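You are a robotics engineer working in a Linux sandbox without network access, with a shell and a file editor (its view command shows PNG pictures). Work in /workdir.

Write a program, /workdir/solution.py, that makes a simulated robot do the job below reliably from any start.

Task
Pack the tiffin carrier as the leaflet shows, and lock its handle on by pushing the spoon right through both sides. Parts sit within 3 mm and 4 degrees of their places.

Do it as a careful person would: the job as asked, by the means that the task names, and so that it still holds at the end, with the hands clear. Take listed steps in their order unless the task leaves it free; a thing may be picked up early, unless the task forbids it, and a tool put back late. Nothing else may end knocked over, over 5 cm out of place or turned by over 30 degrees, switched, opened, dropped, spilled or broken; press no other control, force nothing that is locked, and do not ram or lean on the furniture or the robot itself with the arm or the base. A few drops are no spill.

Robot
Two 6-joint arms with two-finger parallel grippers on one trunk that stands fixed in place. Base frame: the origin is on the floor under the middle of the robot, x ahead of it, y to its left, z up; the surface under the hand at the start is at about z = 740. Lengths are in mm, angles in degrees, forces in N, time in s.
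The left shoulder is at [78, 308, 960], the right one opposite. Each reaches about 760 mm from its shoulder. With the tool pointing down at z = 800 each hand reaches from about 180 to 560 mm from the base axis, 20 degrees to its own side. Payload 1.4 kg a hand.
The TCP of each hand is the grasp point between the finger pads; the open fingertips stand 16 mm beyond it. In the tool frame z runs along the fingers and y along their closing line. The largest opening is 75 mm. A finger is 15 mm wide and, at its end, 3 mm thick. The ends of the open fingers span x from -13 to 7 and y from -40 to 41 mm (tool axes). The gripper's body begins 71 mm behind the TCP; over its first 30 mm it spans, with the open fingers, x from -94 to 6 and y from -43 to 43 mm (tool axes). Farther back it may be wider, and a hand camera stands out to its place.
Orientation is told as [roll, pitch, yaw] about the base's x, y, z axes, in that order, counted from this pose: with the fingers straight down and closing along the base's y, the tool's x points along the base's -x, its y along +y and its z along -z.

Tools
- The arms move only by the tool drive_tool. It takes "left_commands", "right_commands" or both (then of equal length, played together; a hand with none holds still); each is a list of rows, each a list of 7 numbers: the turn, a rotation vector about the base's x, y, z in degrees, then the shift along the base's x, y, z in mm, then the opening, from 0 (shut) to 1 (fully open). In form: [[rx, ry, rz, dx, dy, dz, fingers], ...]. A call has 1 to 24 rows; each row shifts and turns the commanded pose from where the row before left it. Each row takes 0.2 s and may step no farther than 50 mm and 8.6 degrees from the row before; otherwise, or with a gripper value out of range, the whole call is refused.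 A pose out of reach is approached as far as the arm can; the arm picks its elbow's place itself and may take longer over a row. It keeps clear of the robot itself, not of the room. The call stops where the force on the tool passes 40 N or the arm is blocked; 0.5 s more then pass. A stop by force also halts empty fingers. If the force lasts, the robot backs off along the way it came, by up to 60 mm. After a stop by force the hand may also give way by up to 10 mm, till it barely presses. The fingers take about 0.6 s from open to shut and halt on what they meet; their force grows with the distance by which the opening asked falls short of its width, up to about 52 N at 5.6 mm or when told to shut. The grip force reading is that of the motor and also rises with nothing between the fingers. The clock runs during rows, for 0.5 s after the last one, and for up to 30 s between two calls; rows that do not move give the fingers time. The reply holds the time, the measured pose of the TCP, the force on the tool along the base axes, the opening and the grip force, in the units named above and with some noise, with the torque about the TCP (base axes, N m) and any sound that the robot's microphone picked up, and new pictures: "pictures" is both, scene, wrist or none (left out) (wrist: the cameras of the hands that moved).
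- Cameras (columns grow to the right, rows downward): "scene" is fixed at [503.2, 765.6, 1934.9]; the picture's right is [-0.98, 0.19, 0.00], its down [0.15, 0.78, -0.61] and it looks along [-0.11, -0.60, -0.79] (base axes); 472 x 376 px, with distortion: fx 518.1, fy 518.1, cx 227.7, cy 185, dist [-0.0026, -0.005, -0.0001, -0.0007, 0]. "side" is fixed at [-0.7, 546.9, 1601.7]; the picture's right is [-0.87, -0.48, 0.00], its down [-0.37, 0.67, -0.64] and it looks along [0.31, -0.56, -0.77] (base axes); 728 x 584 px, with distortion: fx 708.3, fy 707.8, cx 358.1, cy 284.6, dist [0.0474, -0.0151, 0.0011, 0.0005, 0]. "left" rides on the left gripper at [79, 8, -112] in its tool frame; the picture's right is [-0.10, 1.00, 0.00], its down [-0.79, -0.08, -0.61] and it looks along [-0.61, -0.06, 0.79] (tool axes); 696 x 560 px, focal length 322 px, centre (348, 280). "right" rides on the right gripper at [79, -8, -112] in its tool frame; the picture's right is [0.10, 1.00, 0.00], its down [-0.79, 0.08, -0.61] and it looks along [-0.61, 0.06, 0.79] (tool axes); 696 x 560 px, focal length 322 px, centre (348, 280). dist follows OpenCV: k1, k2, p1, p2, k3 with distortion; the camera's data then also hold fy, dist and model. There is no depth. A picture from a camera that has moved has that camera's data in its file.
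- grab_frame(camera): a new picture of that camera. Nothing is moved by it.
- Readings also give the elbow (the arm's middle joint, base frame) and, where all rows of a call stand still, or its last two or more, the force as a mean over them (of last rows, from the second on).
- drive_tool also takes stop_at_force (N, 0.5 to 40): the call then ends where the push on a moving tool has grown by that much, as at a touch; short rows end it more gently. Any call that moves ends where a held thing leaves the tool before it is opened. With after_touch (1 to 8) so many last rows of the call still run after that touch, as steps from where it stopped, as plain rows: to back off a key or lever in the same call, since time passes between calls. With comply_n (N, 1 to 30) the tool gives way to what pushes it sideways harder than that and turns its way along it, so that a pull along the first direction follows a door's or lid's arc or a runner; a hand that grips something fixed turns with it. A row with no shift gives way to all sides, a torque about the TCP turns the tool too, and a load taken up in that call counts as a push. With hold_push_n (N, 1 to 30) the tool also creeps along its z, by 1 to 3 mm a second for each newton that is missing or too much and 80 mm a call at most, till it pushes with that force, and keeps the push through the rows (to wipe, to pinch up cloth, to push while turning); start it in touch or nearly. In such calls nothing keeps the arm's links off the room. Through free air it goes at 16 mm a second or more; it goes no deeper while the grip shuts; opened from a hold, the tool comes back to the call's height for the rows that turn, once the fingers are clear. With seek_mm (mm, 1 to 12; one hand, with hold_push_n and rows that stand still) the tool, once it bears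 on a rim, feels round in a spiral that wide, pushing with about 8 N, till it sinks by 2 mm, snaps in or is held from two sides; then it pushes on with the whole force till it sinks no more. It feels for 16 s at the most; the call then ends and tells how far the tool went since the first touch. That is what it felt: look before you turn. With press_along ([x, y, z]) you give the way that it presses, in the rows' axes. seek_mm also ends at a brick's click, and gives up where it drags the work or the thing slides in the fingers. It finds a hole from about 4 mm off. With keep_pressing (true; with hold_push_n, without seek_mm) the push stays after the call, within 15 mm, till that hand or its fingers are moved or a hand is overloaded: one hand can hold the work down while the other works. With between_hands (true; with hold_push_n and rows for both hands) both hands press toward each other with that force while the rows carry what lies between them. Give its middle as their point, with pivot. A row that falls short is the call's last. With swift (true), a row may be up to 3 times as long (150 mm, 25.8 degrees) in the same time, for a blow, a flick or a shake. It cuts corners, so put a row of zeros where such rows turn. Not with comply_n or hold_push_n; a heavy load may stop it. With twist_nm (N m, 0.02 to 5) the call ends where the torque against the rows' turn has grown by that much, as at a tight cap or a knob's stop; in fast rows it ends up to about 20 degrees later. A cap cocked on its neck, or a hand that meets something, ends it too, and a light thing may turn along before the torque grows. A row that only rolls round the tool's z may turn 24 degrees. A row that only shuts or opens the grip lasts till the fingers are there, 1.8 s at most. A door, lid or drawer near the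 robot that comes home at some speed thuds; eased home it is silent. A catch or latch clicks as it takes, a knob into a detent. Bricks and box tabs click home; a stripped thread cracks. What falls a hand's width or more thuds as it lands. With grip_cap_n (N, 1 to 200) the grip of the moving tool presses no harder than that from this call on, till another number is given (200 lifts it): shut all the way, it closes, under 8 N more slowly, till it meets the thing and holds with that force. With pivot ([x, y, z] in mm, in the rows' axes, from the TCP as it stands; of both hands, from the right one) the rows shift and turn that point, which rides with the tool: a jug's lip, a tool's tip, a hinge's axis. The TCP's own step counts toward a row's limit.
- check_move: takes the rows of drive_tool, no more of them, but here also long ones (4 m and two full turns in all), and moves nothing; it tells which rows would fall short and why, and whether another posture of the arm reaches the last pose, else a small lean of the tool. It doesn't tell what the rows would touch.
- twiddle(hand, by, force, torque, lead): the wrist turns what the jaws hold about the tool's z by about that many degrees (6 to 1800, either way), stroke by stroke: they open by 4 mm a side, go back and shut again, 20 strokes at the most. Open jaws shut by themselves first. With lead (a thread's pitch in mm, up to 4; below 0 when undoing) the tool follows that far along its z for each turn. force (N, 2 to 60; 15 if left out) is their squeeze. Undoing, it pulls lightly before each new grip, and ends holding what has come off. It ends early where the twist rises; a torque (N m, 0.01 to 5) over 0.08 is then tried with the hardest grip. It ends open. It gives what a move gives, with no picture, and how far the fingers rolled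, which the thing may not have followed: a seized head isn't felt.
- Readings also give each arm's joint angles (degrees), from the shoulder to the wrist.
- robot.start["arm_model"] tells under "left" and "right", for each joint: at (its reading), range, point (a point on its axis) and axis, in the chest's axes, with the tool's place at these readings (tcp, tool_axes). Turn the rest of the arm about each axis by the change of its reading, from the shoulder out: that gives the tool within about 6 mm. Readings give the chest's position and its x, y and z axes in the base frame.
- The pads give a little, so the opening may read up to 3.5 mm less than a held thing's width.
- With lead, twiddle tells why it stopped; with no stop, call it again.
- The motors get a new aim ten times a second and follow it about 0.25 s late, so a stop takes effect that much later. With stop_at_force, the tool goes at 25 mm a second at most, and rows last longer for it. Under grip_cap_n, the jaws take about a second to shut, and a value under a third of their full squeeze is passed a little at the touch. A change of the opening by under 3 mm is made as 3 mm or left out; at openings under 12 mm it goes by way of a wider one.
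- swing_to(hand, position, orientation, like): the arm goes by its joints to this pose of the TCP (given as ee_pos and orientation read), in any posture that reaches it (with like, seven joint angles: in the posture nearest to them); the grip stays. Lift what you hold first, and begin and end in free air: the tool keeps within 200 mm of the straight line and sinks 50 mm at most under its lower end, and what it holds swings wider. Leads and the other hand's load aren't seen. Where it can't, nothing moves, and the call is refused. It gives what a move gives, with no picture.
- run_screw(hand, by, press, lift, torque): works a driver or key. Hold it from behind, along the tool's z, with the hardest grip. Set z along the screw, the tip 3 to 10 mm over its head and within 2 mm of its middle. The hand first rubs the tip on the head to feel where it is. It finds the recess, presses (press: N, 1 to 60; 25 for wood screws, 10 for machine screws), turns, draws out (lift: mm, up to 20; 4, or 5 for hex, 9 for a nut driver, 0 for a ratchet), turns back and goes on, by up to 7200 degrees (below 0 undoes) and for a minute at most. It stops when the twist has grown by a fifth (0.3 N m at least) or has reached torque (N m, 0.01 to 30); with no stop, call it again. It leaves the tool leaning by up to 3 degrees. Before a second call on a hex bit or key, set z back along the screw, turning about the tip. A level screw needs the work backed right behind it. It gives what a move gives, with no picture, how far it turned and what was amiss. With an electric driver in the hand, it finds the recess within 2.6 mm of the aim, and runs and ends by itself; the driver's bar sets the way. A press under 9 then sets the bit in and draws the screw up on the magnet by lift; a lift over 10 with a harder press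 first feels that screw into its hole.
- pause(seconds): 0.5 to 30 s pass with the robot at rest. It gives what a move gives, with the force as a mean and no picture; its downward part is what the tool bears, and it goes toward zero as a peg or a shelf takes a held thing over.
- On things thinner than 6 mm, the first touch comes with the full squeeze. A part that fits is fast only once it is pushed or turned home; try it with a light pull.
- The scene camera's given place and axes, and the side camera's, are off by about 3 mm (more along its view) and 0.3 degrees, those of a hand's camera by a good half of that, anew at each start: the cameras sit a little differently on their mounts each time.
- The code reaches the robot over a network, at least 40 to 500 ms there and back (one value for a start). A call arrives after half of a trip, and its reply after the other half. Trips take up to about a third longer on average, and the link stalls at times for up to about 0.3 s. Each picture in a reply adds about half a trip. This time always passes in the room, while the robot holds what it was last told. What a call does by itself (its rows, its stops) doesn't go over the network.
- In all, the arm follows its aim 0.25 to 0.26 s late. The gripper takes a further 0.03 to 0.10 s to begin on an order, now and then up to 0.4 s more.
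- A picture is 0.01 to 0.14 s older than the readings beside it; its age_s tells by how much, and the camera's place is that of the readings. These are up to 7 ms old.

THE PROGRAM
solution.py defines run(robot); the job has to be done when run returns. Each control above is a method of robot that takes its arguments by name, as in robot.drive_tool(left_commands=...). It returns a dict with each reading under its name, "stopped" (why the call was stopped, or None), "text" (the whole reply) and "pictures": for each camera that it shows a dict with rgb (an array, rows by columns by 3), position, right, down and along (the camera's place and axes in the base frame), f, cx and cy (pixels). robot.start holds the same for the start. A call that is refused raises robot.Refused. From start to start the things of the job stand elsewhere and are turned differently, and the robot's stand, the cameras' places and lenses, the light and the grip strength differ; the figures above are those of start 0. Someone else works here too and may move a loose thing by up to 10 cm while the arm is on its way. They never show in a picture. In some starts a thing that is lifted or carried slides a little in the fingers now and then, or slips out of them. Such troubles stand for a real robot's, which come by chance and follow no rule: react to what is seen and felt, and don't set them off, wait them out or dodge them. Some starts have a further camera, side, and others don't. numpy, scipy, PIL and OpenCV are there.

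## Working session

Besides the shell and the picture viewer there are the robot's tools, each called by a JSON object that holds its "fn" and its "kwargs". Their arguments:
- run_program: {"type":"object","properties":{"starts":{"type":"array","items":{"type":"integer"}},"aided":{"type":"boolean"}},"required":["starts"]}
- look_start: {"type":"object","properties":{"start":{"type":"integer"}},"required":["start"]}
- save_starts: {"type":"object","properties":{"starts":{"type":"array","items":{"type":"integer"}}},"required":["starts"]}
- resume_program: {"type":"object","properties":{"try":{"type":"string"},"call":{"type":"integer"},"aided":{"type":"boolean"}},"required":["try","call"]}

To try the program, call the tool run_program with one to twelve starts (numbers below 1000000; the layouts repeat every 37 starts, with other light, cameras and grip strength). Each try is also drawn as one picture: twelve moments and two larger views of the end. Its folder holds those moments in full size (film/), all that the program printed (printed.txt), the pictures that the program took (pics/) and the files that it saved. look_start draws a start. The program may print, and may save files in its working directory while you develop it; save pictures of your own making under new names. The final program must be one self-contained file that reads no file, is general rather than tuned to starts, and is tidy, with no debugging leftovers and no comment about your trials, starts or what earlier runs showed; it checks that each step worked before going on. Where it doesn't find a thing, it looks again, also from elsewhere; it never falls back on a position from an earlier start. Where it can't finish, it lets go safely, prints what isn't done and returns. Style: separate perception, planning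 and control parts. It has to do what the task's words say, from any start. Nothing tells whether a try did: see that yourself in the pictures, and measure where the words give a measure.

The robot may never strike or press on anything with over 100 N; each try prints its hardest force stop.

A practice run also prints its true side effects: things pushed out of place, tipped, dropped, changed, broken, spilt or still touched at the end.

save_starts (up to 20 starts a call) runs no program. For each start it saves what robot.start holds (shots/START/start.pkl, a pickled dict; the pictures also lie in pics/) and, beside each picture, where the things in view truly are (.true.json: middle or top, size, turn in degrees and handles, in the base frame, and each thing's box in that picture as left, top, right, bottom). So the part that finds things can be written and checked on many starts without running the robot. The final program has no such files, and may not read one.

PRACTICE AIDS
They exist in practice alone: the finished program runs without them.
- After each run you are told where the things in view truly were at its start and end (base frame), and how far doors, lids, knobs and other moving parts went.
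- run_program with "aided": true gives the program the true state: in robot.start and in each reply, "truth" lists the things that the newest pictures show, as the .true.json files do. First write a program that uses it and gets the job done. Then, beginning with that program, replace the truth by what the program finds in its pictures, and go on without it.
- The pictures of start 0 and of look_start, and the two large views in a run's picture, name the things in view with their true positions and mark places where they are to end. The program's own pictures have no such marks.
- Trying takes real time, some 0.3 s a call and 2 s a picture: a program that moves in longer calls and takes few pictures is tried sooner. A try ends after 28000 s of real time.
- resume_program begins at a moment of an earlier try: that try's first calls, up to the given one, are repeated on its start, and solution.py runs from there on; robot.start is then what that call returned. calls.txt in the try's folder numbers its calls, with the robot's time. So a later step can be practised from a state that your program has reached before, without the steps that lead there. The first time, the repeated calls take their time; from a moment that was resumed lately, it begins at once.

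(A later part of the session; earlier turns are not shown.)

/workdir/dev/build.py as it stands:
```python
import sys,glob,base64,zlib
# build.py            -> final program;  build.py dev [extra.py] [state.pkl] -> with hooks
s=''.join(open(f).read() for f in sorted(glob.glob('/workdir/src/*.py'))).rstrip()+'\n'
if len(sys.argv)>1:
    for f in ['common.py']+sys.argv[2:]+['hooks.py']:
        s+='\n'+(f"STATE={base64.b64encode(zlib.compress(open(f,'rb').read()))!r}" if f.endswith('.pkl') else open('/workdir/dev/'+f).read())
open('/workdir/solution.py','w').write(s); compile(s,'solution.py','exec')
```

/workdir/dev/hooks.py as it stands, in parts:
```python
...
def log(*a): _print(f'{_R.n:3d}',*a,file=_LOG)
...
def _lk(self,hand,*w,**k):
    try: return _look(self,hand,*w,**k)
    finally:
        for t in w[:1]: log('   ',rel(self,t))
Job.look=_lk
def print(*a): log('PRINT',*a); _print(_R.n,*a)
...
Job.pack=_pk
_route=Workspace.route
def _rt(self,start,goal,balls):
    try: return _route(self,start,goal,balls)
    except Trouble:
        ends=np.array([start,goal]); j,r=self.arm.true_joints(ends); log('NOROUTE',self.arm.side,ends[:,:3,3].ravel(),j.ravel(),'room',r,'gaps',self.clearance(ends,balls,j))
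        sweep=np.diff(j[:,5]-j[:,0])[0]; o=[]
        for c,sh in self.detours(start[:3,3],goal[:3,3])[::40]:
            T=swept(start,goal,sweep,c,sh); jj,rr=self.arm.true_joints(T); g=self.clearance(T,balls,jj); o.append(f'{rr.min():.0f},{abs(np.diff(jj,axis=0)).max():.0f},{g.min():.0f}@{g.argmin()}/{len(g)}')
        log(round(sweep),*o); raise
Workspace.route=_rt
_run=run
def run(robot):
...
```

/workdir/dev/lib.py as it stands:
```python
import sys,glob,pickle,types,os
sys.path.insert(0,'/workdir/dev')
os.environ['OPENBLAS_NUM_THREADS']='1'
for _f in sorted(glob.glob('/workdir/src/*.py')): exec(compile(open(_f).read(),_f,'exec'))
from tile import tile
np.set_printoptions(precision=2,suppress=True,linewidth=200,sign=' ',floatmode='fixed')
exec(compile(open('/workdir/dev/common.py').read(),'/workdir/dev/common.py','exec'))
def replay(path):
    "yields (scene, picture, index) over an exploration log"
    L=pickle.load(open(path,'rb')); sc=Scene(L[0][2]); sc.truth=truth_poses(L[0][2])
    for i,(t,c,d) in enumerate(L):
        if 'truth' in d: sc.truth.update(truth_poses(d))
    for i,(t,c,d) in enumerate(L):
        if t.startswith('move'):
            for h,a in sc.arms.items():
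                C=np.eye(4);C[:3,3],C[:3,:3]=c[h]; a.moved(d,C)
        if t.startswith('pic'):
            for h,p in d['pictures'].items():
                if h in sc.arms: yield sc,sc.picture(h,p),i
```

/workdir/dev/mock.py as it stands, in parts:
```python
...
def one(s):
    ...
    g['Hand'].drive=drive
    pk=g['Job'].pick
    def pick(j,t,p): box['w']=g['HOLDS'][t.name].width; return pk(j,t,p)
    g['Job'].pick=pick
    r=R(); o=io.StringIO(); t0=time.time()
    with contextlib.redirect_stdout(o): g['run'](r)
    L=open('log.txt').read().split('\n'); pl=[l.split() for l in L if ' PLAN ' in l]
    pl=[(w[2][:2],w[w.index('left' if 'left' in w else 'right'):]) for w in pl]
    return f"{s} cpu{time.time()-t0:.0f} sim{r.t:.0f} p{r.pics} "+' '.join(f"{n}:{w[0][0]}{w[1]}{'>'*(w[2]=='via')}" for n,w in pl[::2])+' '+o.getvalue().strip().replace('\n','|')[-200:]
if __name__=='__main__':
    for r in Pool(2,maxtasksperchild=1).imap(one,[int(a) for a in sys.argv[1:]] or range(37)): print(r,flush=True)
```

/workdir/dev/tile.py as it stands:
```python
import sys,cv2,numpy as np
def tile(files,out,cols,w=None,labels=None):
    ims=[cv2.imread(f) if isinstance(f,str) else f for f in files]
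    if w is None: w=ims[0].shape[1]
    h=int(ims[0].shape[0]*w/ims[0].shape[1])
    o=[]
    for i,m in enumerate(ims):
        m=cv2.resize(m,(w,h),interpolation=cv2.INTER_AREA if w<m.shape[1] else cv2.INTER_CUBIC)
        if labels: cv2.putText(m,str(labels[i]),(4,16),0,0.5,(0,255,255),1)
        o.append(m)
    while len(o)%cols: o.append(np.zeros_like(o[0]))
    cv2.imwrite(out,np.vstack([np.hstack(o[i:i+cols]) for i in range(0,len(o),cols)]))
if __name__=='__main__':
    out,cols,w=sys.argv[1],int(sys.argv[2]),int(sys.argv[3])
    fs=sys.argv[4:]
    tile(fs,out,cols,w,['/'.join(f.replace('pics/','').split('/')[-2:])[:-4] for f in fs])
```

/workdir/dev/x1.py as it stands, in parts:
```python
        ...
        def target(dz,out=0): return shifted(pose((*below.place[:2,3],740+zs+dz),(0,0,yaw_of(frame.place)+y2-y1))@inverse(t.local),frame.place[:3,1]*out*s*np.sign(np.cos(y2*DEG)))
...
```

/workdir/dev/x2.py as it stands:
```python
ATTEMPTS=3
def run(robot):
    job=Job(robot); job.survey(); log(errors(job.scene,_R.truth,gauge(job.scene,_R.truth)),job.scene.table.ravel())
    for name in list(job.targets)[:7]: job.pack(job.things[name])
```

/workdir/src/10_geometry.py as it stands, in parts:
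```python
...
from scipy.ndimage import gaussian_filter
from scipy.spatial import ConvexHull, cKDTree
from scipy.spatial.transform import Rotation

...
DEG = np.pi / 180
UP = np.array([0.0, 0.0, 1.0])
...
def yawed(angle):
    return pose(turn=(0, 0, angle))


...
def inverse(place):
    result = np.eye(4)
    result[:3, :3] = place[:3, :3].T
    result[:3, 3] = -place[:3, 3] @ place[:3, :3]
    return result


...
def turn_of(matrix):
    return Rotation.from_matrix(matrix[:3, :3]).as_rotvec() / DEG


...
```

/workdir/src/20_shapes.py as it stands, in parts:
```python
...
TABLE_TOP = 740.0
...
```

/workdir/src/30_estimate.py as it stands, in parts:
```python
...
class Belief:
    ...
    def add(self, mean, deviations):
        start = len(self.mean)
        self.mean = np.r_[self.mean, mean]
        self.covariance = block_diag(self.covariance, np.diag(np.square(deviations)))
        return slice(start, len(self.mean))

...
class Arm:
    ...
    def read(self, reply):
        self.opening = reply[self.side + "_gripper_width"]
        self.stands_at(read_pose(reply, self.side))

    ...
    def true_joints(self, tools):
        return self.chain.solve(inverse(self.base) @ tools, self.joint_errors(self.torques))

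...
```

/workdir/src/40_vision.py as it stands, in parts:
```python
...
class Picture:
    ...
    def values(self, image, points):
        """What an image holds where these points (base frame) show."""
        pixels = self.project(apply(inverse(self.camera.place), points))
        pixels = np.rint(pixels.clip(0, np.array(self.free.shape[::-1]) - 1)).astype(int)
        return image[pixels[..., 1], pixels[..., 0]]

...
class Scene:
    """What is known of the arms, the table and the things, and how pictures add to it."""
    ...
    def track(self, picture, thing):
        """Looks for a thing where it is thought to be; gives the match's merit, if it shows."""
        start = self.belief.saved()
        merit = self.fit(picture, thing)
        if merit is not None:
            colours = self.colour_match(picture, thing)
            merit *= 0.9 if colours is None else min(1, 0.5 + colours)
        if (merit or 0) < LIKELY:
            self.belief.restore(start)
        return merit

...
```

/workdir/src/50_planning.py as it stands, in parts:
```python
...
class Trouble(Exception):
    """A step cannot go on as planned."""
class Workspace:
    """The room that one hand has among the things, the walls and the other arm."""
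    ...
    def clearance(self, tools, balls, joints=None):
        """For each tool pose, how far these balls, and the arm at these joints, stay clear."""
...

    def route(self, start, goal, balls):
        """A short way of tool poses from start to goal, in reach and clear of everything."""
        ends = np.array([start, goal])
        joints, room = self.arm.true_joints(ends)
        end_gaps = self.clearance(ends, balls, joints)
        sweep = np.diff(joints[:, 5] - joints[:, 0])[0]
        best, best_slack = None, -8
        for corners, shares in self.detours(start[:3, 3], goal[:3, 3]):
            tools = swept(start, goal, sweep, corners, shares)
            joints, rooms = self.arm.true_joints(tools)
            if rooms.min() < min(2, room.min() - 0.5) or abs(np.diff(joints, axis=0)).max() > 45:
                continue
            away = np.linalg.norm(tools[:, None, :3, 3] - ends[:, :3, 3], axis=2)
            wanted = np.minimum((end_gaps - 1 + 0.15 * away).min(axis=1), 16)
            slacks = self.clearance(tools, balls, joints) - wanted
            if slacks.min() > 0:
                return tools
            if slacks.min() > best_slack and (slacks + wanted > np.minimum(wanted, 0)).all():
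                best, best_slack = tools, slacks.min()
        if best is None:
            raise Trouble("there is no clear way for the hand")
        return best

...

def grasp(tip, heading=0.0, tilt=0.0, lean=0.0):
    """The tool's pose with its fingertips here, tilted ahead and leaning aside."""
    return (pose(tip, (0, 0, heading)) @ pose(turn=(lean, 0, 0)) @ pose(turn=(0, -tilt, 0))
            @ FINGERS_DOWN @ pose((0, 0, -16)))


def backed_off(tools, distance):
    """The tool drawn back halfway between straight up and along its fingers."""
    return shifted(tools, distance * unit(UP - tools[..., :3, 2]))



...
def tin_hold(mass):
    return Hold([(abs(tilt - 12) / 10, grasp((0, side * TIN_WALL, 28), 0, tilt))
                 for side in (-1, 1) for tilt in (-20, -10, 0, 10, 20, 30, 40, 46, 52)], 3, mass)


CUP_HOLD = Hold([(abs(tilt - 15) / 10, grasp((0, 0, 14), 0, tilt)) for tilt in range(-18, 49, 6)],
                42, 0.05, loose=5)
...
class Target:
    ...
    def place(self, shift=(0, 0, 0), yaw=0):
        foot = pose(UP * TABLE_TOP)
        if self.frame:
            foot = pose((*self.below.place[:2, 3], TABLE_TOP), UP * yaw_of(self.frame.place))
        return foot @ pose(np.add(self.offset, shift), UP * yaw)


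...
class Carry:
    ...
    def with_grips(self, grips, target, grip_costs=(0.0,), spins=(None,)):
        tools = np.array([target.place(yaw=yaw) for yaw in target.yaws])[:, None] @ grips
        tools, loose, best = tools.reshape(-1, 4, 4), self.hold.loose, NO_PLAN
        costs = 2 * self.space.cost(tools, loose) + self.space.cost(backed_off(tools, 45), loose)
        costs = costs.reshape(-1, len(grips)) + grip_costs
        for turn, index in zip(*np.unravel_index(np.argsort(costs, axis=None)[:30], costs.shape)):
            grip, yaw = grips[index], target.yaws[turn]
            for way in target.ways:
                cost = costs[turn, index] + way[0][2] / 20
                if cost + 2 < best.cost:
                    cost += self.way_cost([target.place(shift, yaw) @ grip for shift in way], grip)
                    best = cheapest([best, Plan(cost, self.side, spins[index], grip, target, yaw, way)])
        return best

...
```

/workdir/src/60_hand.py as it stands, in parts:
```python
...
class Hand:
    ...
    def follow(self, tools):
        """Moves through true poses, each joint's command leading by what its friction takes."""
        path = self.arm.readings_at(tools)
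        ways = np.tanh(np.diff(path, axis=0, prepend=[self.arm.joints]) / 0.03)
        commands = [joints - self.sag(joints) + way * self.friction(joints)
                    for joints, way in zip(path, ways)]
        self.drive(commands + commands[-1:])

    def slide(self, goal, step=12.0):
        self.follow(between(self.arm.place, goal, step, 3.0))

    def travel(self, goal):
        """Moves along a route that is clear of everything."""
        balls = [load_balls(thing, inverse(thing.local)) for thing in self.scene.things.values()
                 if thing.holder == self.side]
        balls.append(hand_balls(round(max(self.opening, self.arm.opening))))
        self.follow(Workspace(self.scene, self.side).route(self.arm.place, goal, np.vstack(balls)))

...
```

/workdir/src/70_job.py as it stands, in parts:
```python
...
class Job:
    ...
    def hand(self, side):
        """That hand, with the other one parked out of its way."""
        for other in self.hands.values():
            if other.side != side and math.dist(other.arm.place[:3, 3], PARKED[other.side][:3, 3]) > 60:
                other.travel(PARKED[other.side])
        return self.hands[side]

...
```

{"fn": "run_program", "kwargs": {"starts": [21,4,30], "aided": true}}

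```text
start 21: the program ran to its end; ended at 71 s after 35 calls; force stops 0; side effects: tf rice is still touched; picture: runs/013_start21/film.png
truly, at the start (base frame, mm): tiffin frame middle [438.0, -68.0, 846.0], turned -85.0 degrees; rice tin middle [343.0, 180.0, 762.0], turned -118.0 degrees; spinach tin middle [299.0, -205.0, 762.0], turned 179.0 degrees; bean tin middle [520.0, 89.0, 762.0], turned 105.0 degrees; empty tin middle [443.0, -308.0, 762.0], turned 15.0 degrees; curd cup middle [317.0, -305.0, 753.0], turned -2.0 degrees; pickle cup middle [266.0, -379.0, 753.0], turned 92.0 degrees; tiffin lid middle [277.0, -15.0, 753.0], turned 50.0 degrees; tiffin handle middle [536.0, 217.0, 774.0], turned 19.0 degrees; locking spoon middle [556.0, -127.0, 760.0], turned -90.0 degrees; spoon rest middle [556.0, -114.0, 750.0], turned -90.0 degrees
truly, at the end (base frame, mm): tiffin frame middle [438.0, -68.0, 846.0], turned -85.0 degrees; rice tin middle [365.0, -73.0, 784.0], turned 152.0 degrees; spinach tin middle [299.0, -205.0, 762.0], turned 179.0 degrees; bean tin middle [520.0, 89.0, 762.0], turned 105.0 degrees; empty tin middle [443.0, -308.0, 762.0], turned 15.0 degrees; curd cup middle [317.0, -305.0, 753.0], turned -2.0 degrees; pickle cup middle [266.0, -379.0, 753.0], turned 92.0 degrees; tiffin lid middle [277.0, -15.0, 753.0], turned 50.0 degrees; tiffin handle middle [536.0, 217.0, 774.0], turned 19.0 degrees; locking spoon middle [556.0, -127.0, 760.0], turned -90.0 degrees; spoon rest middle [556.0, -114.0, 750.0], turned -90.0 degrees; tiffin leaflet middle [716.0, -76.0, 873.0], turned -93.0 degrees
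31 Trying again: the rice tin is not where it was.
33 Trying again: the rice tin is not where it was.
35 Trying again: the rice tin is not where it was.
<run_path>.Trouble: the rice tin would not go into its place

start 4: the program ran to its end; ended at 32 s after 15 calls; force stops 0; side effects: none; picture: runs/013_start4/film.png
truly, at the start (base frame, mm): tiffin frame middle [399.0, -22.0, 846.0], turned -89.0 degrees; rice tin middle [264.0, 231.0, 762.0], turned -70.0 degrees; spinach tin middle [260.0, -108.0, 762.0], turned -85.0 degrees; bean tin middle [505.0, 113.0, 762.0], turned -97.0 degrees; empty tin middle [425.0, -167.0, 762.0], turned -88.0 degrees; curd cup middle [219.0, -277.0, 753.0], turned -73.0 degrees; pickle cup middle [304.0, -203.0, 753.0], turned 91.0 degrees; tiffin lid middle [260.0, 84.0, 753.0], turned -78.0 degrees; tiffin handle middle [448.0, 239.0, 774.0], turned 30.0 degrees; locking spoon middle [544.0, -165.0, 760.0], turned -88.0 degrees; spoon rest middle [544.0, -153.0, 750.0], turned -88.0 degrees; tiffin leaflet middle [679.0, -41.0, 873.0], turned -91.0 degrees
truly, at the end (base frame, mm): tiffin frame middle [381.0, 51.0, 846.0], turned -88.0 degrees; rice tin middle [264.0, 231.0, 762.0], turned -70.0 degrees; spinach tin middle [260.0, -108.0, 762.0], turned -85.0 degrees; bean tin middle [505.0, 113.0, 762.0], turned -97.0 degrees; empty tin middle [425.0, -167.0, 762.0], turned -88.0 degrees; curd cup middle [219.0, -277.0, 753.0], turned -73.0 degrees; pickle cup middle [304.0, -203.0, 753.0], turned 91.0 degrees; tiffin lid middle [260.0, 84.0, 753.0], turned -78.0 degrees; tiffin handle middle [448.0, 239.0, 774.0], turned 30.0 degrees; locking spoon middle [544.0, -165.0, 760.0], turned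 -88.0 degrees; spoon rest middle [544.0, -153.0, 750.0], turned -88.0 degrees
15 Trying again: there is no clear way for the hand.
15 Trying again: there is no clear way for the hand.
15 Trying again: there is no clear way for the hand.
<run_path>.Trouble: the rice tin would not go into its place

start 30: the program ran to its end; ended at 122 s after 60 calls; force stops 0; side effects: tf spinach is still touched; picture: runs/013_start30/film.png
truly, at the start (base frame, mm): tiffin frame middle [405.0, -101.0, 846.0], turned -88.0 degrees; rice tin middle [279.0, 155.0, 762.0], turned -157.0 degrees; spinach tin middle [240.0, -212.0, 762.0], turned 127.0 degrees; bean tin middle [442.0, 63.0, 762.0], turned -81.0 degrees; empty tin middle [341.0, -426.0, 762.0], turned 167.0 degrees; curd cup middle [397.0, -216.0, 753.0], turned -123.0 degrees; pickle cup middle [223.0, -395.0, 753.0], turned 72.0 degrees; tiffin lid middle [260.0, -18.0, 753.0], turned 103.0 degrees; tiffin handle middle [584.0, 149.0, 774.0], turned 102.0 degrees; locking spoon middle [517.0, -239.0, 760.0], turned -86.0 degrees; spoon rest middle [516.0, -227.0, 750.0], turned -86.0 degrees
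truly, at the end (base frame, mm): tiffin frame middle [403.0, -100.0, 846.0], turned -88.0 degrees; rice tin middle [403.0, -100.0, 770.0], turned -118.0 degrees; spinach tin middle [243.0, -215.0, 807.0], turned 132.0 degrees; bean tin middle [442.0, 63.0, 762.0], turned -81.0 degrees; empty tin middle [341.0, -426.0, 762.0], turned 167.0 degrees; curd cup middle [397.0, -216.0, 753.0], turned -123.0 degrees; pickle cup middle [223.0, -395.0, 753.0], turned 72.0 degrees; tiffin lid middle [260.0, -18.0, 753.0], turned 103.0 degrees; tiffin handle middle [584.0, 149.0, 774.0], turned 102.0 degrees; locking spoon middle [517.0, -239.0, 760.0], turned -86.0 degrees; spoon rest middle [516.0, -227.0, 750.0], turned -86.0 degrees; tiffin leaflet middle [664.0, -157.0, 873.0], turned -92.0 degrees
60 Trying again: there is no clear way for the hand.
60 Trying again: there is no clear way for the hand.
60 Trying again: there is no clear way for the hand.
<run_path>.Trouble: the spinach tin would not go into its place
```

```bash
cd /workdir && grep -A1 NOROUTE /tmp/mock/4/log.txt | head -2;grep -A1 NOROUTE /tmp/mock/21/log.txt | head -2; cat > dev/moves.py <<'E'
from lib import *
r=sys.argv[1].split(':'); run=glob.glob(f'/workdir/runs/{int(r[0]):03d}_start{r[1] if r[1:] else "*"}')[0]
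calls,looks=pickle.load(open(run+'/rec.pkl','rb')); last={}
for i,(k,kw,d) in enumerate(calls):
    for t in d.get('truth',[]):
        if any(a in t['name'] for a in sys.argv[2:]):
            o=last.get(t['name'])
            if not o or math.dist(o[1]['centre'],t['centre'])>2: print(o and o[0],i,t['name'],t['centre'],t['yaw'],t['tilt'])
            last[t['name']]=i,t
E
cd dev; python3 moves.py 13:4 frame; python3 -c "
from lib import *
st=pickle.load(open('/workdir/shots/4/start.pkl','rb')); sc=Scene(st)
for a in sc.arms.values(): print(a.chain.senses,a.chain.limits.ravel())"; tail -n 28 ../runs/013_start21/log.txt | cut -c1-200 | head -14; sed -n 20,30p ../runs/013_start21/log.txt | cut -c1-200
```

```text
 15 NOROUTE right [ 259.1 -299.3 1001.0  243.1  175.5  831.9] [  0.2 -10.8 108.9  76.9  89.9  -0.0  61.3  48.2  73.5  41.4  53.2 -63.0] room [ 11.2  22.2] gaps [ 30.4  18.7]
 15 -124 -59,354,-2@32/40 -61,354,3@4/44 -62,354,-23@33/42 -59,353,1@6/40 -61,354,-18@40/49 -61,354,7@44/50 -59,354,-8@40/44 -60,354,-27@40/46 -61,354,-26@33/41 -61,354,-5@50/56
126 NOROUTE right [ 381.9  -63.3  948.2  265.1 -352.6  819.3] [ 32.9  12.8  99.2  41.9  74.7 -28.5   2.7  -0.5 146.7  34.3 126.0  90.8] room [ 45.0  27.2] gaps [ 32.0  30.2]
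126 150 -60,355,3@5/36 -62,355,5@4/37 -61,354,6@4/36 -61,355,-4@30/36 -61,355,14@1/40 -60,355,21@1/45 -60,356,3@2/42 -60,355,20@1/42 -62,353,-56@20/39 -61,354,14@30/40
None 0 tiffin frame [399.0, -22.0, 846.0] -89.0 0
12 13 tiffin frame [384.0, 37.0, 846.0] -88.0 0
13 14 tiffin frame [381.0, 51.0, 846.0] -88.0 0
[-1.00  1.00  1.00  1.00  1.00  1.00] [-148.00  173.00  -88.00  118.00    2.00  175.00  -88.00   88.00    2.00  178.00 -118.00  118.00]
[ 1.00  1.00  1.00  1.00 -1.00 -1.00] [-148.00  173.00  -88.00  118.00    2.00  175.00  -88.00   88.00    2.00  178.00 -118.00  118.00]
 31 look l lid 0.74 rice 0.26 spin 0.44 empt 0.15 pick 0.15 fram 0.47
 31     rice tin est [-73.5  -4.8  42.0] tilt 1.2 true [-75.0  -4.0  42.0] tilt 2 z [758.0, 806.0] fr [438.0, -68.0] -85.0
 31 PRINT Trying again: the rice tin is not where it was.
 31 PLAN rice tin left 12 direct yaw 350 tilt 46 way [  0.0 -70.0  16.0] cpu 0.0
 32 travel l [ 322.0 -102.0  805.0] err [-1.6  0.2 -0.6] [-0.2  0.8  0.1] F [-1.8, 1.2, -1.4]
 33 look l lid 0.68 rice 0.29 spin 0.40 pick 0.13 fram 0.50
 33     rice tin est [-71.5  -6.9  44.7] tilt 0.9 true [-72.0  -6.0  45.0] tilt 1 z [761.0, 808.0] fr [438.0, -68.0] -85.0
 33 PRINT Trying again: the rice tin is not where it was.
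 33 PLAN rice tin left 12 direct yaw 350 tilt 46 way [  0.0 -70.0  16.0] cpu 0.0
 34 travel l [ 322.0 -102.0  805.0] err [-1.5  1.6 -1.6] [ 0.1  0.9 -0.1] F [0.2, 0.9, -2.2]
 35 look l lid 0.70 rice 0.28 spin 0.38 pick 0.14 fram 0.51
 35     rice tin est [-72.2  -6.2  43.6] tilt 1.0 true [-73.0  -5.0  44.0] tilt 1 z [760.0, 807.0] fr [438.0, -68.0] -85.0
 35 PRINT Trying again: the rice tin is not where it was.
 35 Traceback (most recent call last):
 26 fingers l 0 -> 3.9 58.0
 27 slide l [ 354.0  121.0  821.0] err [-0.2 -0.4 -2.2] [-0.1  0.4  0.1] F [0.0, 0.3, -4.4]
 28 look l rice 0.32 bean 0.35 hand 0.34 leaf 0.81
 28     rice tin est [-112.5  232.9   61.0] tilt 0.2 true [-114.0  232.0   61.0] tilt 0 z [778.0, 823.0] fr [438.0, -68.0] -85.0
 28 PLAN rice tin left 12 direct yaw 350 tilt 46 way [  0.0 -70.0  16.0] cpu 0.0
 30 travel l [321.0 -99.0 805.0] err [-3.6  0.3 -3.0] [ 0.1  1.3 -0.1] F [-1.8, 1.1, -1.2]
 31 look l lid 0.74 rice 0.26 spin 0.44 empt 0.15 pick 0.15 fram 0.47
 31     rice tin est [-73.5  -4.8  42.0] tilt 1.2 true [-75.0  -4.0  42.0] tilt 2 z [758.0, 806.0] fr [438.0, -68.0] -85.0
 31 PRINT Trying again: the rice tin is not where it was.
 31 PLAN rice tin left 12 direct yaw 350 tilt 46 way [  0.0 -70.0  16.0] cpu 0.0
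 32 travel l [ 322.0 -102.0  805.0] err [-1.6  0.2 -0.6] [-0.2  0.8  0.1] F [-1.8, 1.2, -1.4]
```

```bash
cd /workdir && python3 - <<'E'
p='src/50_planning.py'; s=open(p).read()
s=s.replace("sweep = np.diff(joints[:, 5] - joints[:, 0])[0]","sweep = ((joints[1] - joints[0]) * self.arm.chain.senses)[[0, 5]].sum()")
s=s.replace("abs(tilt - 12) / 10","((tilt - 10) / 10) ** 2").replace("abs(tilt - 15) / 10","((tilt - 12) / 14) ** 2")
open(p,'w').write(s)
p='dev/hooks.py'; s=open(p).read()
s=s.replace("np.diff(j[:,5]-j[:,0])[0]","((j[1]-j[0])*self.arm.chain.senses)[[0,5]].sum()"); open(p,'w').write(s)
p='src/40_vision.py'; s=open(p).read()
s=s.replace("""        if merit is not None:
            colours""","""        if merit is not None and not thing.holder:
            colours"""); open(p,'w').write(s)
E
python3 dev/build.py dev x2.py; python3 dev/mock.py | grep -E "Tr|Err" | cut -c1-250
```

```text
3 cpu3 sim33 p10 ri:r28 ri:r21 ain: there is no clear way for the hand.|25 Trying again: there is no clear way for the hand.|25 Trying again: there is no clear way for the hand.|sol.Trouble: the rice tin would not go into its place
7 cpu4 sim33 p10 ri:r27 ri:r21 ain: there is no clear way for the hand.|25 Trying again: there is no clear way for the hand.|25 Trying again: there is no clear way for the hand.|sol.Trouble: the rice tin would not go into its place
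11 cpu4 sim33 p10 ri:r27 ri:r21 ain: there is no clear way for the hand.|25 Trying again: there is no clear way for the hand.|25 Trying again: there is no clear way for the hand.|sol.Trouble: the rice tin would not go into its place
15 cpu10 sim190 p42 ri:r27 sp:r24 be:r24 em:r19  to its place.|129 Trying again: no hand can bring the pickle cup to its place.|129 Trying again: no hand can bring the pickle cup to its place.|sol.Trouble: the pickle cup would not go into its place
17 cpu4 sim34 p10 ri:r28 ri:r22 ain: there is no clear way for the hand.|25 Trying again: there is no clear way for the hand.|25 Trying again: there is no clear way for the hand.|sol.Trouble: the rice tin would not go into its place
20 cpu4 sim35 p10 ri:r28 ri:r22 ain: there is no clear way for the hand.|26 Trying again: there is no clear way for the hand.|26 Trying again: there is no clear way for the hand.|sol.Trouble: the rice tin would not go into its place
27 cpu11 sim274 p60 ri:r28 sp:r23 be:r21 em:r15 pi:r30 cu:r31 li:r34 li:r27  again: there is no clear way for the hand.|182 Trying again: there is no clear way for the hand.|182 Trying again: there is no clear way for the hand.|sol.Trouble: the lid w
28 cpu10 sim176 p42 ri:r27 sp:r24 be:r26 em:r19  to its place.|124 Trying again: no hand can bring the pickle cup to its place.|124 Trying again: no hand can bring the pickle cup to its place.|sol.Trouble: the pickle cup would not go into its place
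32 cpu4 sim32 p10 ri:r29 ri:r22 ain: there is no clear way for the hand.|25 Trying again: there is no clear way for the hand.|25 Trying again: there is no clear way for the hand.|sol.Trouble: the rice tin would not go into its place
34 cpu5 sim31 p10 ri:l28 ri:l24 ain: there is no clear way for the hand.|25 Trying again: there is no clear way for the hand.|25 Trying again: there is no clear way for the hand.|sol.Trouble: the rice tin would not go into its place
```

```bash
cd /workdir && for s in 3 7 27 34; do grep -B1 -A1 NOROUTE /tmp/mock/$s/log.txt | head -3; done
```

```text
 25 PLAN rice tin right 21 direct yaw 130 tilt 10 way [  0.0  70.0  51.0] cpu 0.0
 25 NOROUTE right [ 310.4   95.0  827.6  518.2 -172.8  842.4] [ 56.7  50.5  66.0  55.2  95.5  32.4  16.8  51.6  60.5  61.2  82.6 -47.7] room [ 16.9  13.5] gaps [ 40.0  26.8]
 25 40 13,5,-20@12/17 6,5,-3@14/18 13,7,-25@12/20 6,9,-1@17/20 5,7,-2@13/22 -2,24,-2@15/23 -17,26,26@24/26 -14,20,8@16/28 -47,18,1@27/32 -21,15,25@32/36
 25 PLAN rice tin right 21 direct yaw 310 tilt 10 way [  0.0  70.0  51.0] cpu 0.0
 25 NOROUTE right [ 335.0   25.2  827.7  500.8 -119.6  842.4] [ 49.1  40.5  83.8  46.4  93.7  20.9  23.4  51.9  59.9  60.5  83.5 -40.2] room [ 30.5  13.1] gaps [ 20.0  26.8]
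 25 35 13,6,-19@6/12 5,6,-9@2/13 2,9,-1@8/15 13,6,-12@8/16 13,6,-4@8/17 13,7,-15@2/19 6,7,-3@8/21 -17,25,-3@16/24 -35,29,8@23/27 -19,20,-10@2/31
182 PLAN lid right 27 direct yaw 355 tilt 9 way [  0.0   0.0  65.0] cpu 0.0
182 NOROUTE right [212.8 -35.9 814.0 416.4 -99.9 998.6] [  49.5   28.3  111.2   46.1   82.9   52.3   38.9   25.6   70.9   81.4   98.8 -103.2] room [ 41.9   6.6] gaps [-2.8 16.0]
182 145 7,7,-8@1/26 7,7,-18@2/25 2,7,-9@0/28 7,7,-41@3/29 5,7,-12@0/27 -2,7,-17@0/31 -22,16,-11@0/25 -20,28,-17@2/28 -38,8,-12@0/42 -36,11,-24@2/40
 25 PLAN rice tin left 24 direct yaw 0 tilt 10 way [  0.0  70.0  16.0] cpu 0.0
 25 NOROUTE left [ 311.4  182.3  827.9  338.3 -108.3  807.5] [  22.3   11.4  127.6   37.3   99.2   67.0   55.2   59.4   54.1   57.0   93.0   16.9] room [ 48.9   9.8] gaps [ 40.0  10.1]
 25 -83 10,10,-26@7/15 10,9,-17@7/17 10,7,-10@11/18 10,7,-10@10/20 9,9,-4@10/25 1,13,-14@15/24 10,6,-6@19/24 10,6,-1@22/27 -12,21,-9@24/29 -28,16,-2@28/35
```

```bash
cd /workdir && python3 - <<'E'
p='src/50_planning.py'; s=open(p).read()
a=s.index("    def route(self"); b=s.index("def grasp(")
s=s[:a].rstrip()+'''


class Route:
    """A short way from one tool pose to another that is in reach and clear of everything.

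    A stop on it is the tool's position, its turn about the vertical, and the share that is
    done of the remaining turn. So a thing that is level at both ends stays level.
    """

    def __init__(self, space, start, goal, balls):
        self.space, self.start, self.balls = space, start, balls
        ends = np.array([start, goal])
        joints, rooms = space.arm.true_joints(ends)
        self.room, self.end_gaps = min(3, rooms.min() - 0.5), space.clearance(ends, balls, joints)
        sweep = ((joints[1] - joints[0]) * space.arm.chain.senses)[[0, 5]].sum()
        turn = yawed(-sweep) @ goal @ inverse(start)
        sweep += np.arctan2(turn[1, 0] - turn[0, 1], turn[0, 0] + turn[1, 1]) / DEG
        self.remainder = turn_of(yawed(-sweep) @ goal @ inverse(start))
        self.ends = np.array([[*start[:3, 3], 0, 0], [*goal[:3, 3], sweep, 1]])
        self.scales = np.array([1, 1, 1.3, 2, 2 * np.linalg.norm(self.remainder)])

    def tools(self, stops):
        turns = (Rotation.from_rotvec(stops[:, 3:4] * DEG * UP)
                 * Rotation.from_rotvec(stops[:, 4:] * DEG * self.remainder))
        tools = np.tile(np.eye(4), (len(stops), 1, 1))
        tools[:, :3, :3], tools[:, :3, 3] = turns.as_matrix() @ self.start[:3, :3], stops[:, :3]
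        return tools

    def leg(self, start, end, step=18):
        return np.linspace(start, end, 2 + int(np.linalg.norm((end - start) * self.scales) / step))[1:]

    def clear(self, stops, margin):
        tools = self.tools(stops)
        joints, rooms = self.space.arm.true_joints(tools)
        away = np.linalg.norm((stops[:, None] - self.ends) * self.scales, axis=2)
        wanted = np.minimum((self.end_gaps - 2 + 0.1 * away).min(axis=1), margin)
        return (rooms > self.room) & (self.space.clearance(tools, self.balls, joints) > wanted)

    def random_stops(self, count):
        random = self.space.random
        along = random.uniform(-0.25, 1.25, (count, 1)).clip(0, 1)
        shifts = random.normal(0, 1, (count, 5)) * (130, 130, 130, 60, 0.6) * random.random((count, 1))
        stops = self.ends[0] + along * (self.ends[1] - self.ends[0]) + shifts
        stops[:, 2] = self.ends[:, 2].min() + abs(stops[:, 2] - self.ends[:, 2].min())
        stops[:, 4] = stops[:, 4].clip(0, 1)
        return stops

    def search(self, margin):
        """The stops of the shortest clear way through a net of random stops, or None."""
        if self.clear(self.leg(*self.ends), margin).all():
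            return self.ends
        stops = self.random_stops(1500)
        stops = np.vstack([self.ends, stops[self.clear(stops, margin)]])
        lengths = cdist(stops * self.scales, stops * self.scales)
        lengths, checked = np.where(lengths < 150, lengths ** 1.2, 0), set()
        for _ in range(120):
            onward, path = dijkstra(lengths, indices=1, return_predecessors=True)[1], [0]
            while onward[path[-1]] >= 0:
                path.append(onward[path[-1]])
            if len(path) == 1:
                return None
            for first, second in set(itertools.pairwise(path)) - checked:
                checked.add((first, second))
                if not self.clear(self.leg(stops[first], stops[second]), margin).all():
                    lengths[first, second] = lengths[second, first] = 0
            if lengths[path[:-1], path[1:]].all():
                return self.shortened(stops[path], margin)
        return None

    def shortened(self, stops, margin):
        for last in range(len(stops) - 1, 1, -1):
            if self.clear(self.leg(stops[0], stops[last]), margin).all():
                return [stops[0], *self.shortened(stops[last:], margin)]
        return [stops[0], *self.shortened(stops[1:], margin)] if len(stops) > 1 else stops

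    def poses(self):
        for margin in (18, 12, 7):
            stops = self.search(margin)
            if stops is not None:
                return self.tools(np.vstack([self.leg(*ends, 26) for ends in itertools.pairwise(stops)]))
        raise Trouble("there is no clear way for the hand")


'''+s[b:]
s=s.replace("""                cost = costs[turn, index] + way[0][2] / 20
""","""                entry = target.place(way[0])[:2, 3]
                cost = costs[turn, index] + way[0][2] / 20 + math.dist(entry, self.thing.place[:2, 3]) / 40
""")
open(p,'w').write(s)
p='src/10_geometry.py'; s=open(p).read()
s=s.replace("from scipy.spatial import ConvexHull, cKDTree\n","from scipy.sparse.csgraph import dijkstra\nfrom scipy.spatial import ConvexHull, cKDTree\nfrom scipy.spatial.distance import cdist\n"); open(p,'w').write(s)
p='src/60_hand.py'; s=open(p).read()
s=s.replace("self.follow(Workspace(self.scene, self.side).route(self.arm.place, goal, np.vstack(balls)))","self.follow(Route(Workspace(self.scene, self.side), self.arm.place, goal, np.vstack(balls)).poses())"); open(p,'w').write(s)
p='src/70_job.py'; s=open(p).read()
s=s.replace("""        finally:
            hand.slide(backed_off(hand.arm.place, 45))""","""        finally:
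            hand.slide(backed_off(hand.arm.place, 28))"""); open(p,'w').write(s)
p='dev/hooks.py'; s=open(p).read()
a=s.index("_route=Workspace.route"); b=s.index("_run=run")
s=s[:a]+'''_poses=Route.poses
def _rt(self):
    try: return _poses(self)
    except Trouble: log('NOROUTE',self.space.arm.side,self.ends.ravel(),'room',self.room,'gaps',self.end_gaps); raise
Route.poses=_rt
'''+s[b:]; open(p,'w').write(s)
E
python3 dev/build.py dev x2.py; python3 dev/mock.py > /tmp/m.txt; grep -E "Tr|Err" /tmp/m.txt | cut -c1-150; head -4 /tmp/m.txt
```

```text
0 cpu22 sim160 p37 ri:l33 sp:r28 be:l28 em:r23 em:r19 : there is no clear way for the hand.|110 Trying again: there is no clear way for the hand.|110 
1 cpu47 sim343 p70 ri:l36 sp:r24 be:l27 em:r22 pi:r73> pi:l33 pi:l23 cu:r40 cu:r29 li:r18 163 Trying again: there is no clear way for the hand.|176 Tr
2 cpu42 sim301 p63 ri:r32 sp:r28 be:l29 em:r22 pi:r79> pi:l40 cu:r35 cu:r27 li:r26 li:r26  again: there is no clear way for the hand.|196 Trying again
3 cpu34 sim290 p63 ri:r36 ri:r30 sp:r26 be:r26 em:r22 pi:r30 pi:r24 cu:r36 li:r23 in: there is no clear way for the hand.|25 Trying again: there is no
4 cpu22 sim288 p63 ri:r39 sp:r25 be:l24 em:r21 pi:l31 cu:r49 cu:r39 li:r18 147 Trying again: there is no clear way for the hand.
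5 cpu20 sim146 p37 ri:l35 sp:l31 be:l29 em:r28 em:r16 : there is no clear way for the hand.|107 Trying again: there is no clear way for the hand.|107 
6 cpu20 sim161 p37 ri:l34 sp:r28 be:l29 em:r22 em:r17 : there is no clear way for the hand.|110 Trying again: there is no clear way for the hand.|110 
7 cpu12 sim103 p24 ri:l31 sp:r26 be:r26 be:r26 ain: there is no clear way for the hand.|71 Trying again: there is no clear way for the hand.|71 Trying
8 cpu28 sim304 p70 ri:l34 sp:r28 be:r30 be:r16 em:r16 pi:r87> pi:r40 cu:r39 li:r23 81 Trying again: there is no clear way for the hand.|108 Trying aga
9 cpu15 sim110 p28 ri:r34 sp:r26 be:l23 be:l18 ain: there is no clear way for the hand.|80 Trying again: there is no clear way for the hand.|80 Trying
10 cpu42 sim320 p70 ri:l32 sp:r29 be:l27 em:r24 em:r17 pi:r69> pi:l35 cu:r47 cu:r36 li:r28 n: there is no clear way for the hand.|110 Trying again: th
11 cpu14 sim54 p15 ri:r35 sp:r25 sp:r25 : there is no clear way for the hand.|39 Trying again: there is no clear way for the hand.|39 Trying again: th
12 cpu31 sim213 p49 ri:r41 sp:r25 be:l24 be:l20 em:r18 pi:r29 pi:r29 cu:r38 n: there is no clear way for the hand.|146 Trying again: there is no clear
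13 cpu35 sim235 p56 ri:l34 sp:r34 be:l22 em:r17 em:r13 pi:r32 cu:r48 cu:r39 li:r26  again: there is no clear way for the hand.|166 Trying again: there
14 cpu29 sim190 p46 ri:r35 sp:r27 be:l30 em:r24 em:r16 pi:r57 pi:r53  there is no clear way for the hand.|135 Trying again: there is no clear way for 
15 cpu16 sim184 p42 ri:r32 sp:r28 be:r28 em:r24  to its place.|129 Trying again: no hand can bring the pickle cup to its place.|129 Trying again: no h
16 cpu30 sim287 p60 ri:r32 sp:r27 be:l30 em:r20 pi:r75> pi:r38 pi:r34 cu:r26 cu:r26 n: there is no clear way for the hand.|190 Trying again: there is 
17 cpu15 sim115 p28 ri:r37 sp:r27 be:r30 be:r22 ain: there is no clear way for the hand.|80 Trying again: there is no clear way for the hand.|80 Tryin
18 cpu25 sim182 p42 ri:r38 sp:r26 be:l22 em:r20 pi:r37 pi:r37  there is no clear way for the hand.|125 Trying again: there is no clear way for the han
19 cpu34 sim265 p56 ri:r35 sp:r31 be:l29 em:r25 em:r18 pi:l43 cu:r43 li:r30 li:r30  again: there is no clear way for the hand.|174 Trying again: there
20 cpu16 sim21 p6 ri:r33 ri:r33 ain: there is no clear way for the hand.|15 Trying again: there is no clear way for the hand.|15 Trying again: there i
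21 cpu17 sim200 p46 ri:l34 sp:r26 be:l29 em:r22 pi:r55 pi:r46  there is no clear way for the hand.|137 Trying again: there is no clear way for the han
22 cpu48 sim257 p63 ri:r31 sp:r26 be:r30 em:r23 pi:r83> pi:r44 cu:r37 cu:r37 li:r27 li:r27  again: there is no clear way for the hand.|184 Trying agai
23 cpu20 sim157 p37 ri:l33 sp:r34 be:l29 em:r24 em:r17 : there is no clear way for the hand.|109 Trying again: there is no clear way for the hand.|109
24 cpu36 sim257 p56 ri:l35 sp:r30 be:r31 em:r28 em:r20 pi:r74> pi:l39 cu:r40 cu:r40 n: there is no clear way for the hand.|172 Trying again: there is 
25 cpu9 sim98 p24 ri:r35 sp:r24 be:r26 be:r26 ain: there is no clear way for the hand.|70 Trying again: there is no clear way for the hand.|70 Trying 
26 cpu17 sim192 p46 ri:r35 sp:r26 be:r27 em:r21 pi:r51 pi:r41  there is no clear way for the hand.|135 Trying again: there is no clear way for the han
27 cpu29 sim189 p46 ri:r33 sp:r26 be:r26 em:r20 em:r15 pi:r37 pi:r31  there is no clear way for the hand.|125 Trying again: there is no clear way for 
28 cpu14 sim170 p42 ri:r34 sp:r30 be:r30 em:r24  to its place.|123 Trying again: no hand can bring the pickle cup to its place.|123 Trying again: no h
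29 cpu17 sim194 p46 ri:r36 sp:r26 be:l29 em:r20 pi:r67 pi:r57  there is no clear way for the hand.|134 Trying again: there is no clear way for the han
30 cpu19 sim292 p63 ri:r36 sp:r27 be:r24 em:r23 pi:r45 cu:r29 cu:r22 li:r16 159 Trying again: there is no clear way for the hand.
31 cpu32 sim235 p56 ri:r35 sp:r29 be:r28 em:r22 pi:r45 pi:r33 cu:r40 li:r23 li:r23  again: there is no clear way for the hand.|164 Trying again: there
32 cpu33 sim216 p53 ri:r39 sp:r27 be:r24 em:r23 pi:r39 pi:r27 cu:r22 cu:r22 n: there is no clear way for the hand.|155 Trying again: there is no clear
33 cpu25 sim200 p46 ri:r34 sp:r27 be:l49 be:l20 em:r18 pi:r48 pi:r48  there is no clear way for the hand.|136 Trying again: there is no clear way for 
34 cpu33 sim311 p70 ri:l33 sp:r24 be:l20 em:r26 pi:r38 cu:r59> cu:l28 li:l24 li:l24 190 Trying again: there is no clear way for the hand.|190 Trying a
35 cpu22 sim188 p46 ri:r31 sp:r28 be:l25 em:r23 pi:r48 pi:r44  there is no clear way for the hand.|135 Trying again: there is no clear way for the han
36 cpu22 sim103 p28 ri:l35 sp:l30 be:l26 be:l14 ain: there is no clear way for the hand.|79 Trying again: there is no clear way for the hand.|79 Tryin
0 cpu22 sim160 p37 ri:l33 sp:r28 be:l28 em:r23 em:r19 : there is no clear way for the hand.|110 Trying again: there is no clear way for the hand.|110 Trying again: there is no clear way for the hand.|sol.Trouble: the empty tin would not go into its place
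1 cpu47 sim343 p70 ri:l36 sp:r24 be:l27 em:r22 pi:r73> pi:l33 pi:l23 cu:r40 cu:r29 li:r18 163 Trying again: there is no clear way for the hand.|176 Trying again: there is no clear way for the hand.|187 Trying again: there is no clear way for the hand.
2 cpu42 sim301 p63 ri:r32 sp:r28 be:l29 em:r22 pi:r79> pi:l40 cu:r35 cu:r27 li:r26 li:r26  again: there is no clear way for the hand.|196 Trying again: there is no clear way for the hand.|196 Trying again: there is no clear way for the hand.|sol.Trouble: the lid would not go into its place
3 cpu34 sim290 p63 ri:r36 ri:r30 sp:r26 be:r26 em:r22 pi:r30 pi:r24 cu:r36 li:r23 in: there is no clear way for the hand.|25 Trying again: there is no clear way for the hand.|131 Trying again: there is no clear way for the hand.|154 Trying again: there is no clear way for the hand.
```

```bash
cd /workdir && python3 - <<'E'
p='src/50_planning.py'; s=open(p).read()
a=s.index("    def random_stops(self"); b=s.index("def grasp(")
s=s[:a]+'''    def random_stop(self):
        random = self.space.random
        stop = random.uniform(self.ends.min(axis=0) - (130, 130, 0, 50, 0),
                              self.ends.max(axis=0) + (100, 130, 0, 50, 0))
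        stop[2] = random.uniform(self.ends[:, 2].min(), TABLE_TOP + 380)
        return stop

    def grow(self, tree, aim, margin):
        """Extends the nearest of a list of ways towards a stop; tells whether it got there."""
        way = tree[np.linalg.norm(([way[-1] for way in tree] - aim) * self.scales, axis=1).argmin()]
        leg = self.leg(way[-1], aim)
        count = np.r_[self.clear(leg, margin), False].argmin()
        tree += [[*way, stop] for stop in leg[:count]]
        return count == len(leg)

    def search(self, margin):
        """Grows ways from both ends at random till two meet; gives their stops, or None."""
        outward, inward = [[self.ends[0]]], [[self.ends[1]]]
        for first, second in [(outward, inward), (inward, outward)] * 80:
            if self.grow(first, second[-1][-1], margin):
                return outward[-1] + inward[-1][-2::-1]
            self.grow(first, self.random_stop(), margin)
        return None

    def shortened(self, stops, margin):
        """Cuts corners at random, in all of a stop's numbers or in some, where that stays clear."""
        random, stops = self.space.random, self.evenly(stops, 16)
        for _ in range(70):
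            first, last = np.sort(random.integers(-3, len(stops) + 3, 2).clip(0, len(stops) - 1))
            part = stops[first:last + 1]
            cut = np.where(random.random(5) < 0.7, np.linspace(part[0], part[-1], len(part)), part)
            if abs(cut - part).max() > 2 and self.clear(cut, margin).all():
                part[:] = cut
        return stops

    def evenly(self, stops, step):
        marks = np.r_[0, np.linalg.norm(np.diff(stops, axis=0) * self.scales, axis=1).cumsum()]
        even = np.linspace(0, marks[-1], 2 + int(marks[-1] / step))
        return np.array([np.interp(even, marks, values) for values in np.transpose(stops)]).T

    def poses(self):
        for margin in (18, 12, 7):
            stops = self.search(margin)
            if stops:
                return self.tools(self.evenly(self.shortened(stops, margin), 26)[1:])
        raise Trouble("there is no clear way for the hand")


'''+s[b:]
s=s.replace("""    def leg(self, start, end, step=18):
        return np.linspace(start, end, 2 + int(np.linalg.norm((end - start) * self.scales) / step))[1:]

""","").replace("leg = self.leg(way[-1], aim)","leg = self.evenly([way[-1], aim], 16)[1:]")
open(p,'w').write(s)
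p='src/10_geometry.py'; s=open(p).read()
s=s.replace("from scipy.sparse.csgraph import dijkstra\n","").replace("from scipy.spatial.distance import cdist\n",""); open(p,'w').write(s)
p='dev/mock.py'; s=open(p).read()
s=s.replace(""".replace('\\n','|')[-200:]""",""".replace('\\n','|').replace('Trying again:','Tr').replace('there is no clear way for the hand','noway')[-80:]"""); open(p,'w').write(s)
E
python3 dev/build.py dev x2.py; python3 dev/mock.py > /tmp/m.txt; grep -E "Tr|Err" /tmp/m.txt | cut -c1-170 | head -12; head -3 /tmp/m.txt
```

```text
3 cpu11 sim293 p63 ri:r36 ri:r30 sp:r21 be:r17 em:r18 pi:r24 cu:r36 li:r18 25 Tr noway.
15 cpu9 sim184 p42 ri:r32 sp:r28 be:r28 em:r24 pickle cup to its place.|sol.Trouble: the pickle cup would not go into its place
17 cpu13 sim262 p63 ri:r37 ri:r31 sp:r27 be:r30 em:r21 pi:r44 cu:r34 li:r23 25 Tr noway.|25 Tr noway.
28 cpu9 sim170 p42 ri:r34 sp:r30 be:r30 em:r24 pickle cup to its place.|sol.Trouble: the pickle cup would not go into its place
0 cpu7 sim311 p63 ri:l33 sp:r28 be:l28 em:r23 pi:r58 cu:r46 li:r25 
1 cpu11 sim338 p70 ri:l36 sp:r24 be:l27 em:r22 pi:r73> pi:l33 cu:r40 li:r26 
2 cpu10 sim336 p70 ri:r32 sp:r28 be:l29 em:r22 pi:r79> pi:l40 cu:r35 li:r26 
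```

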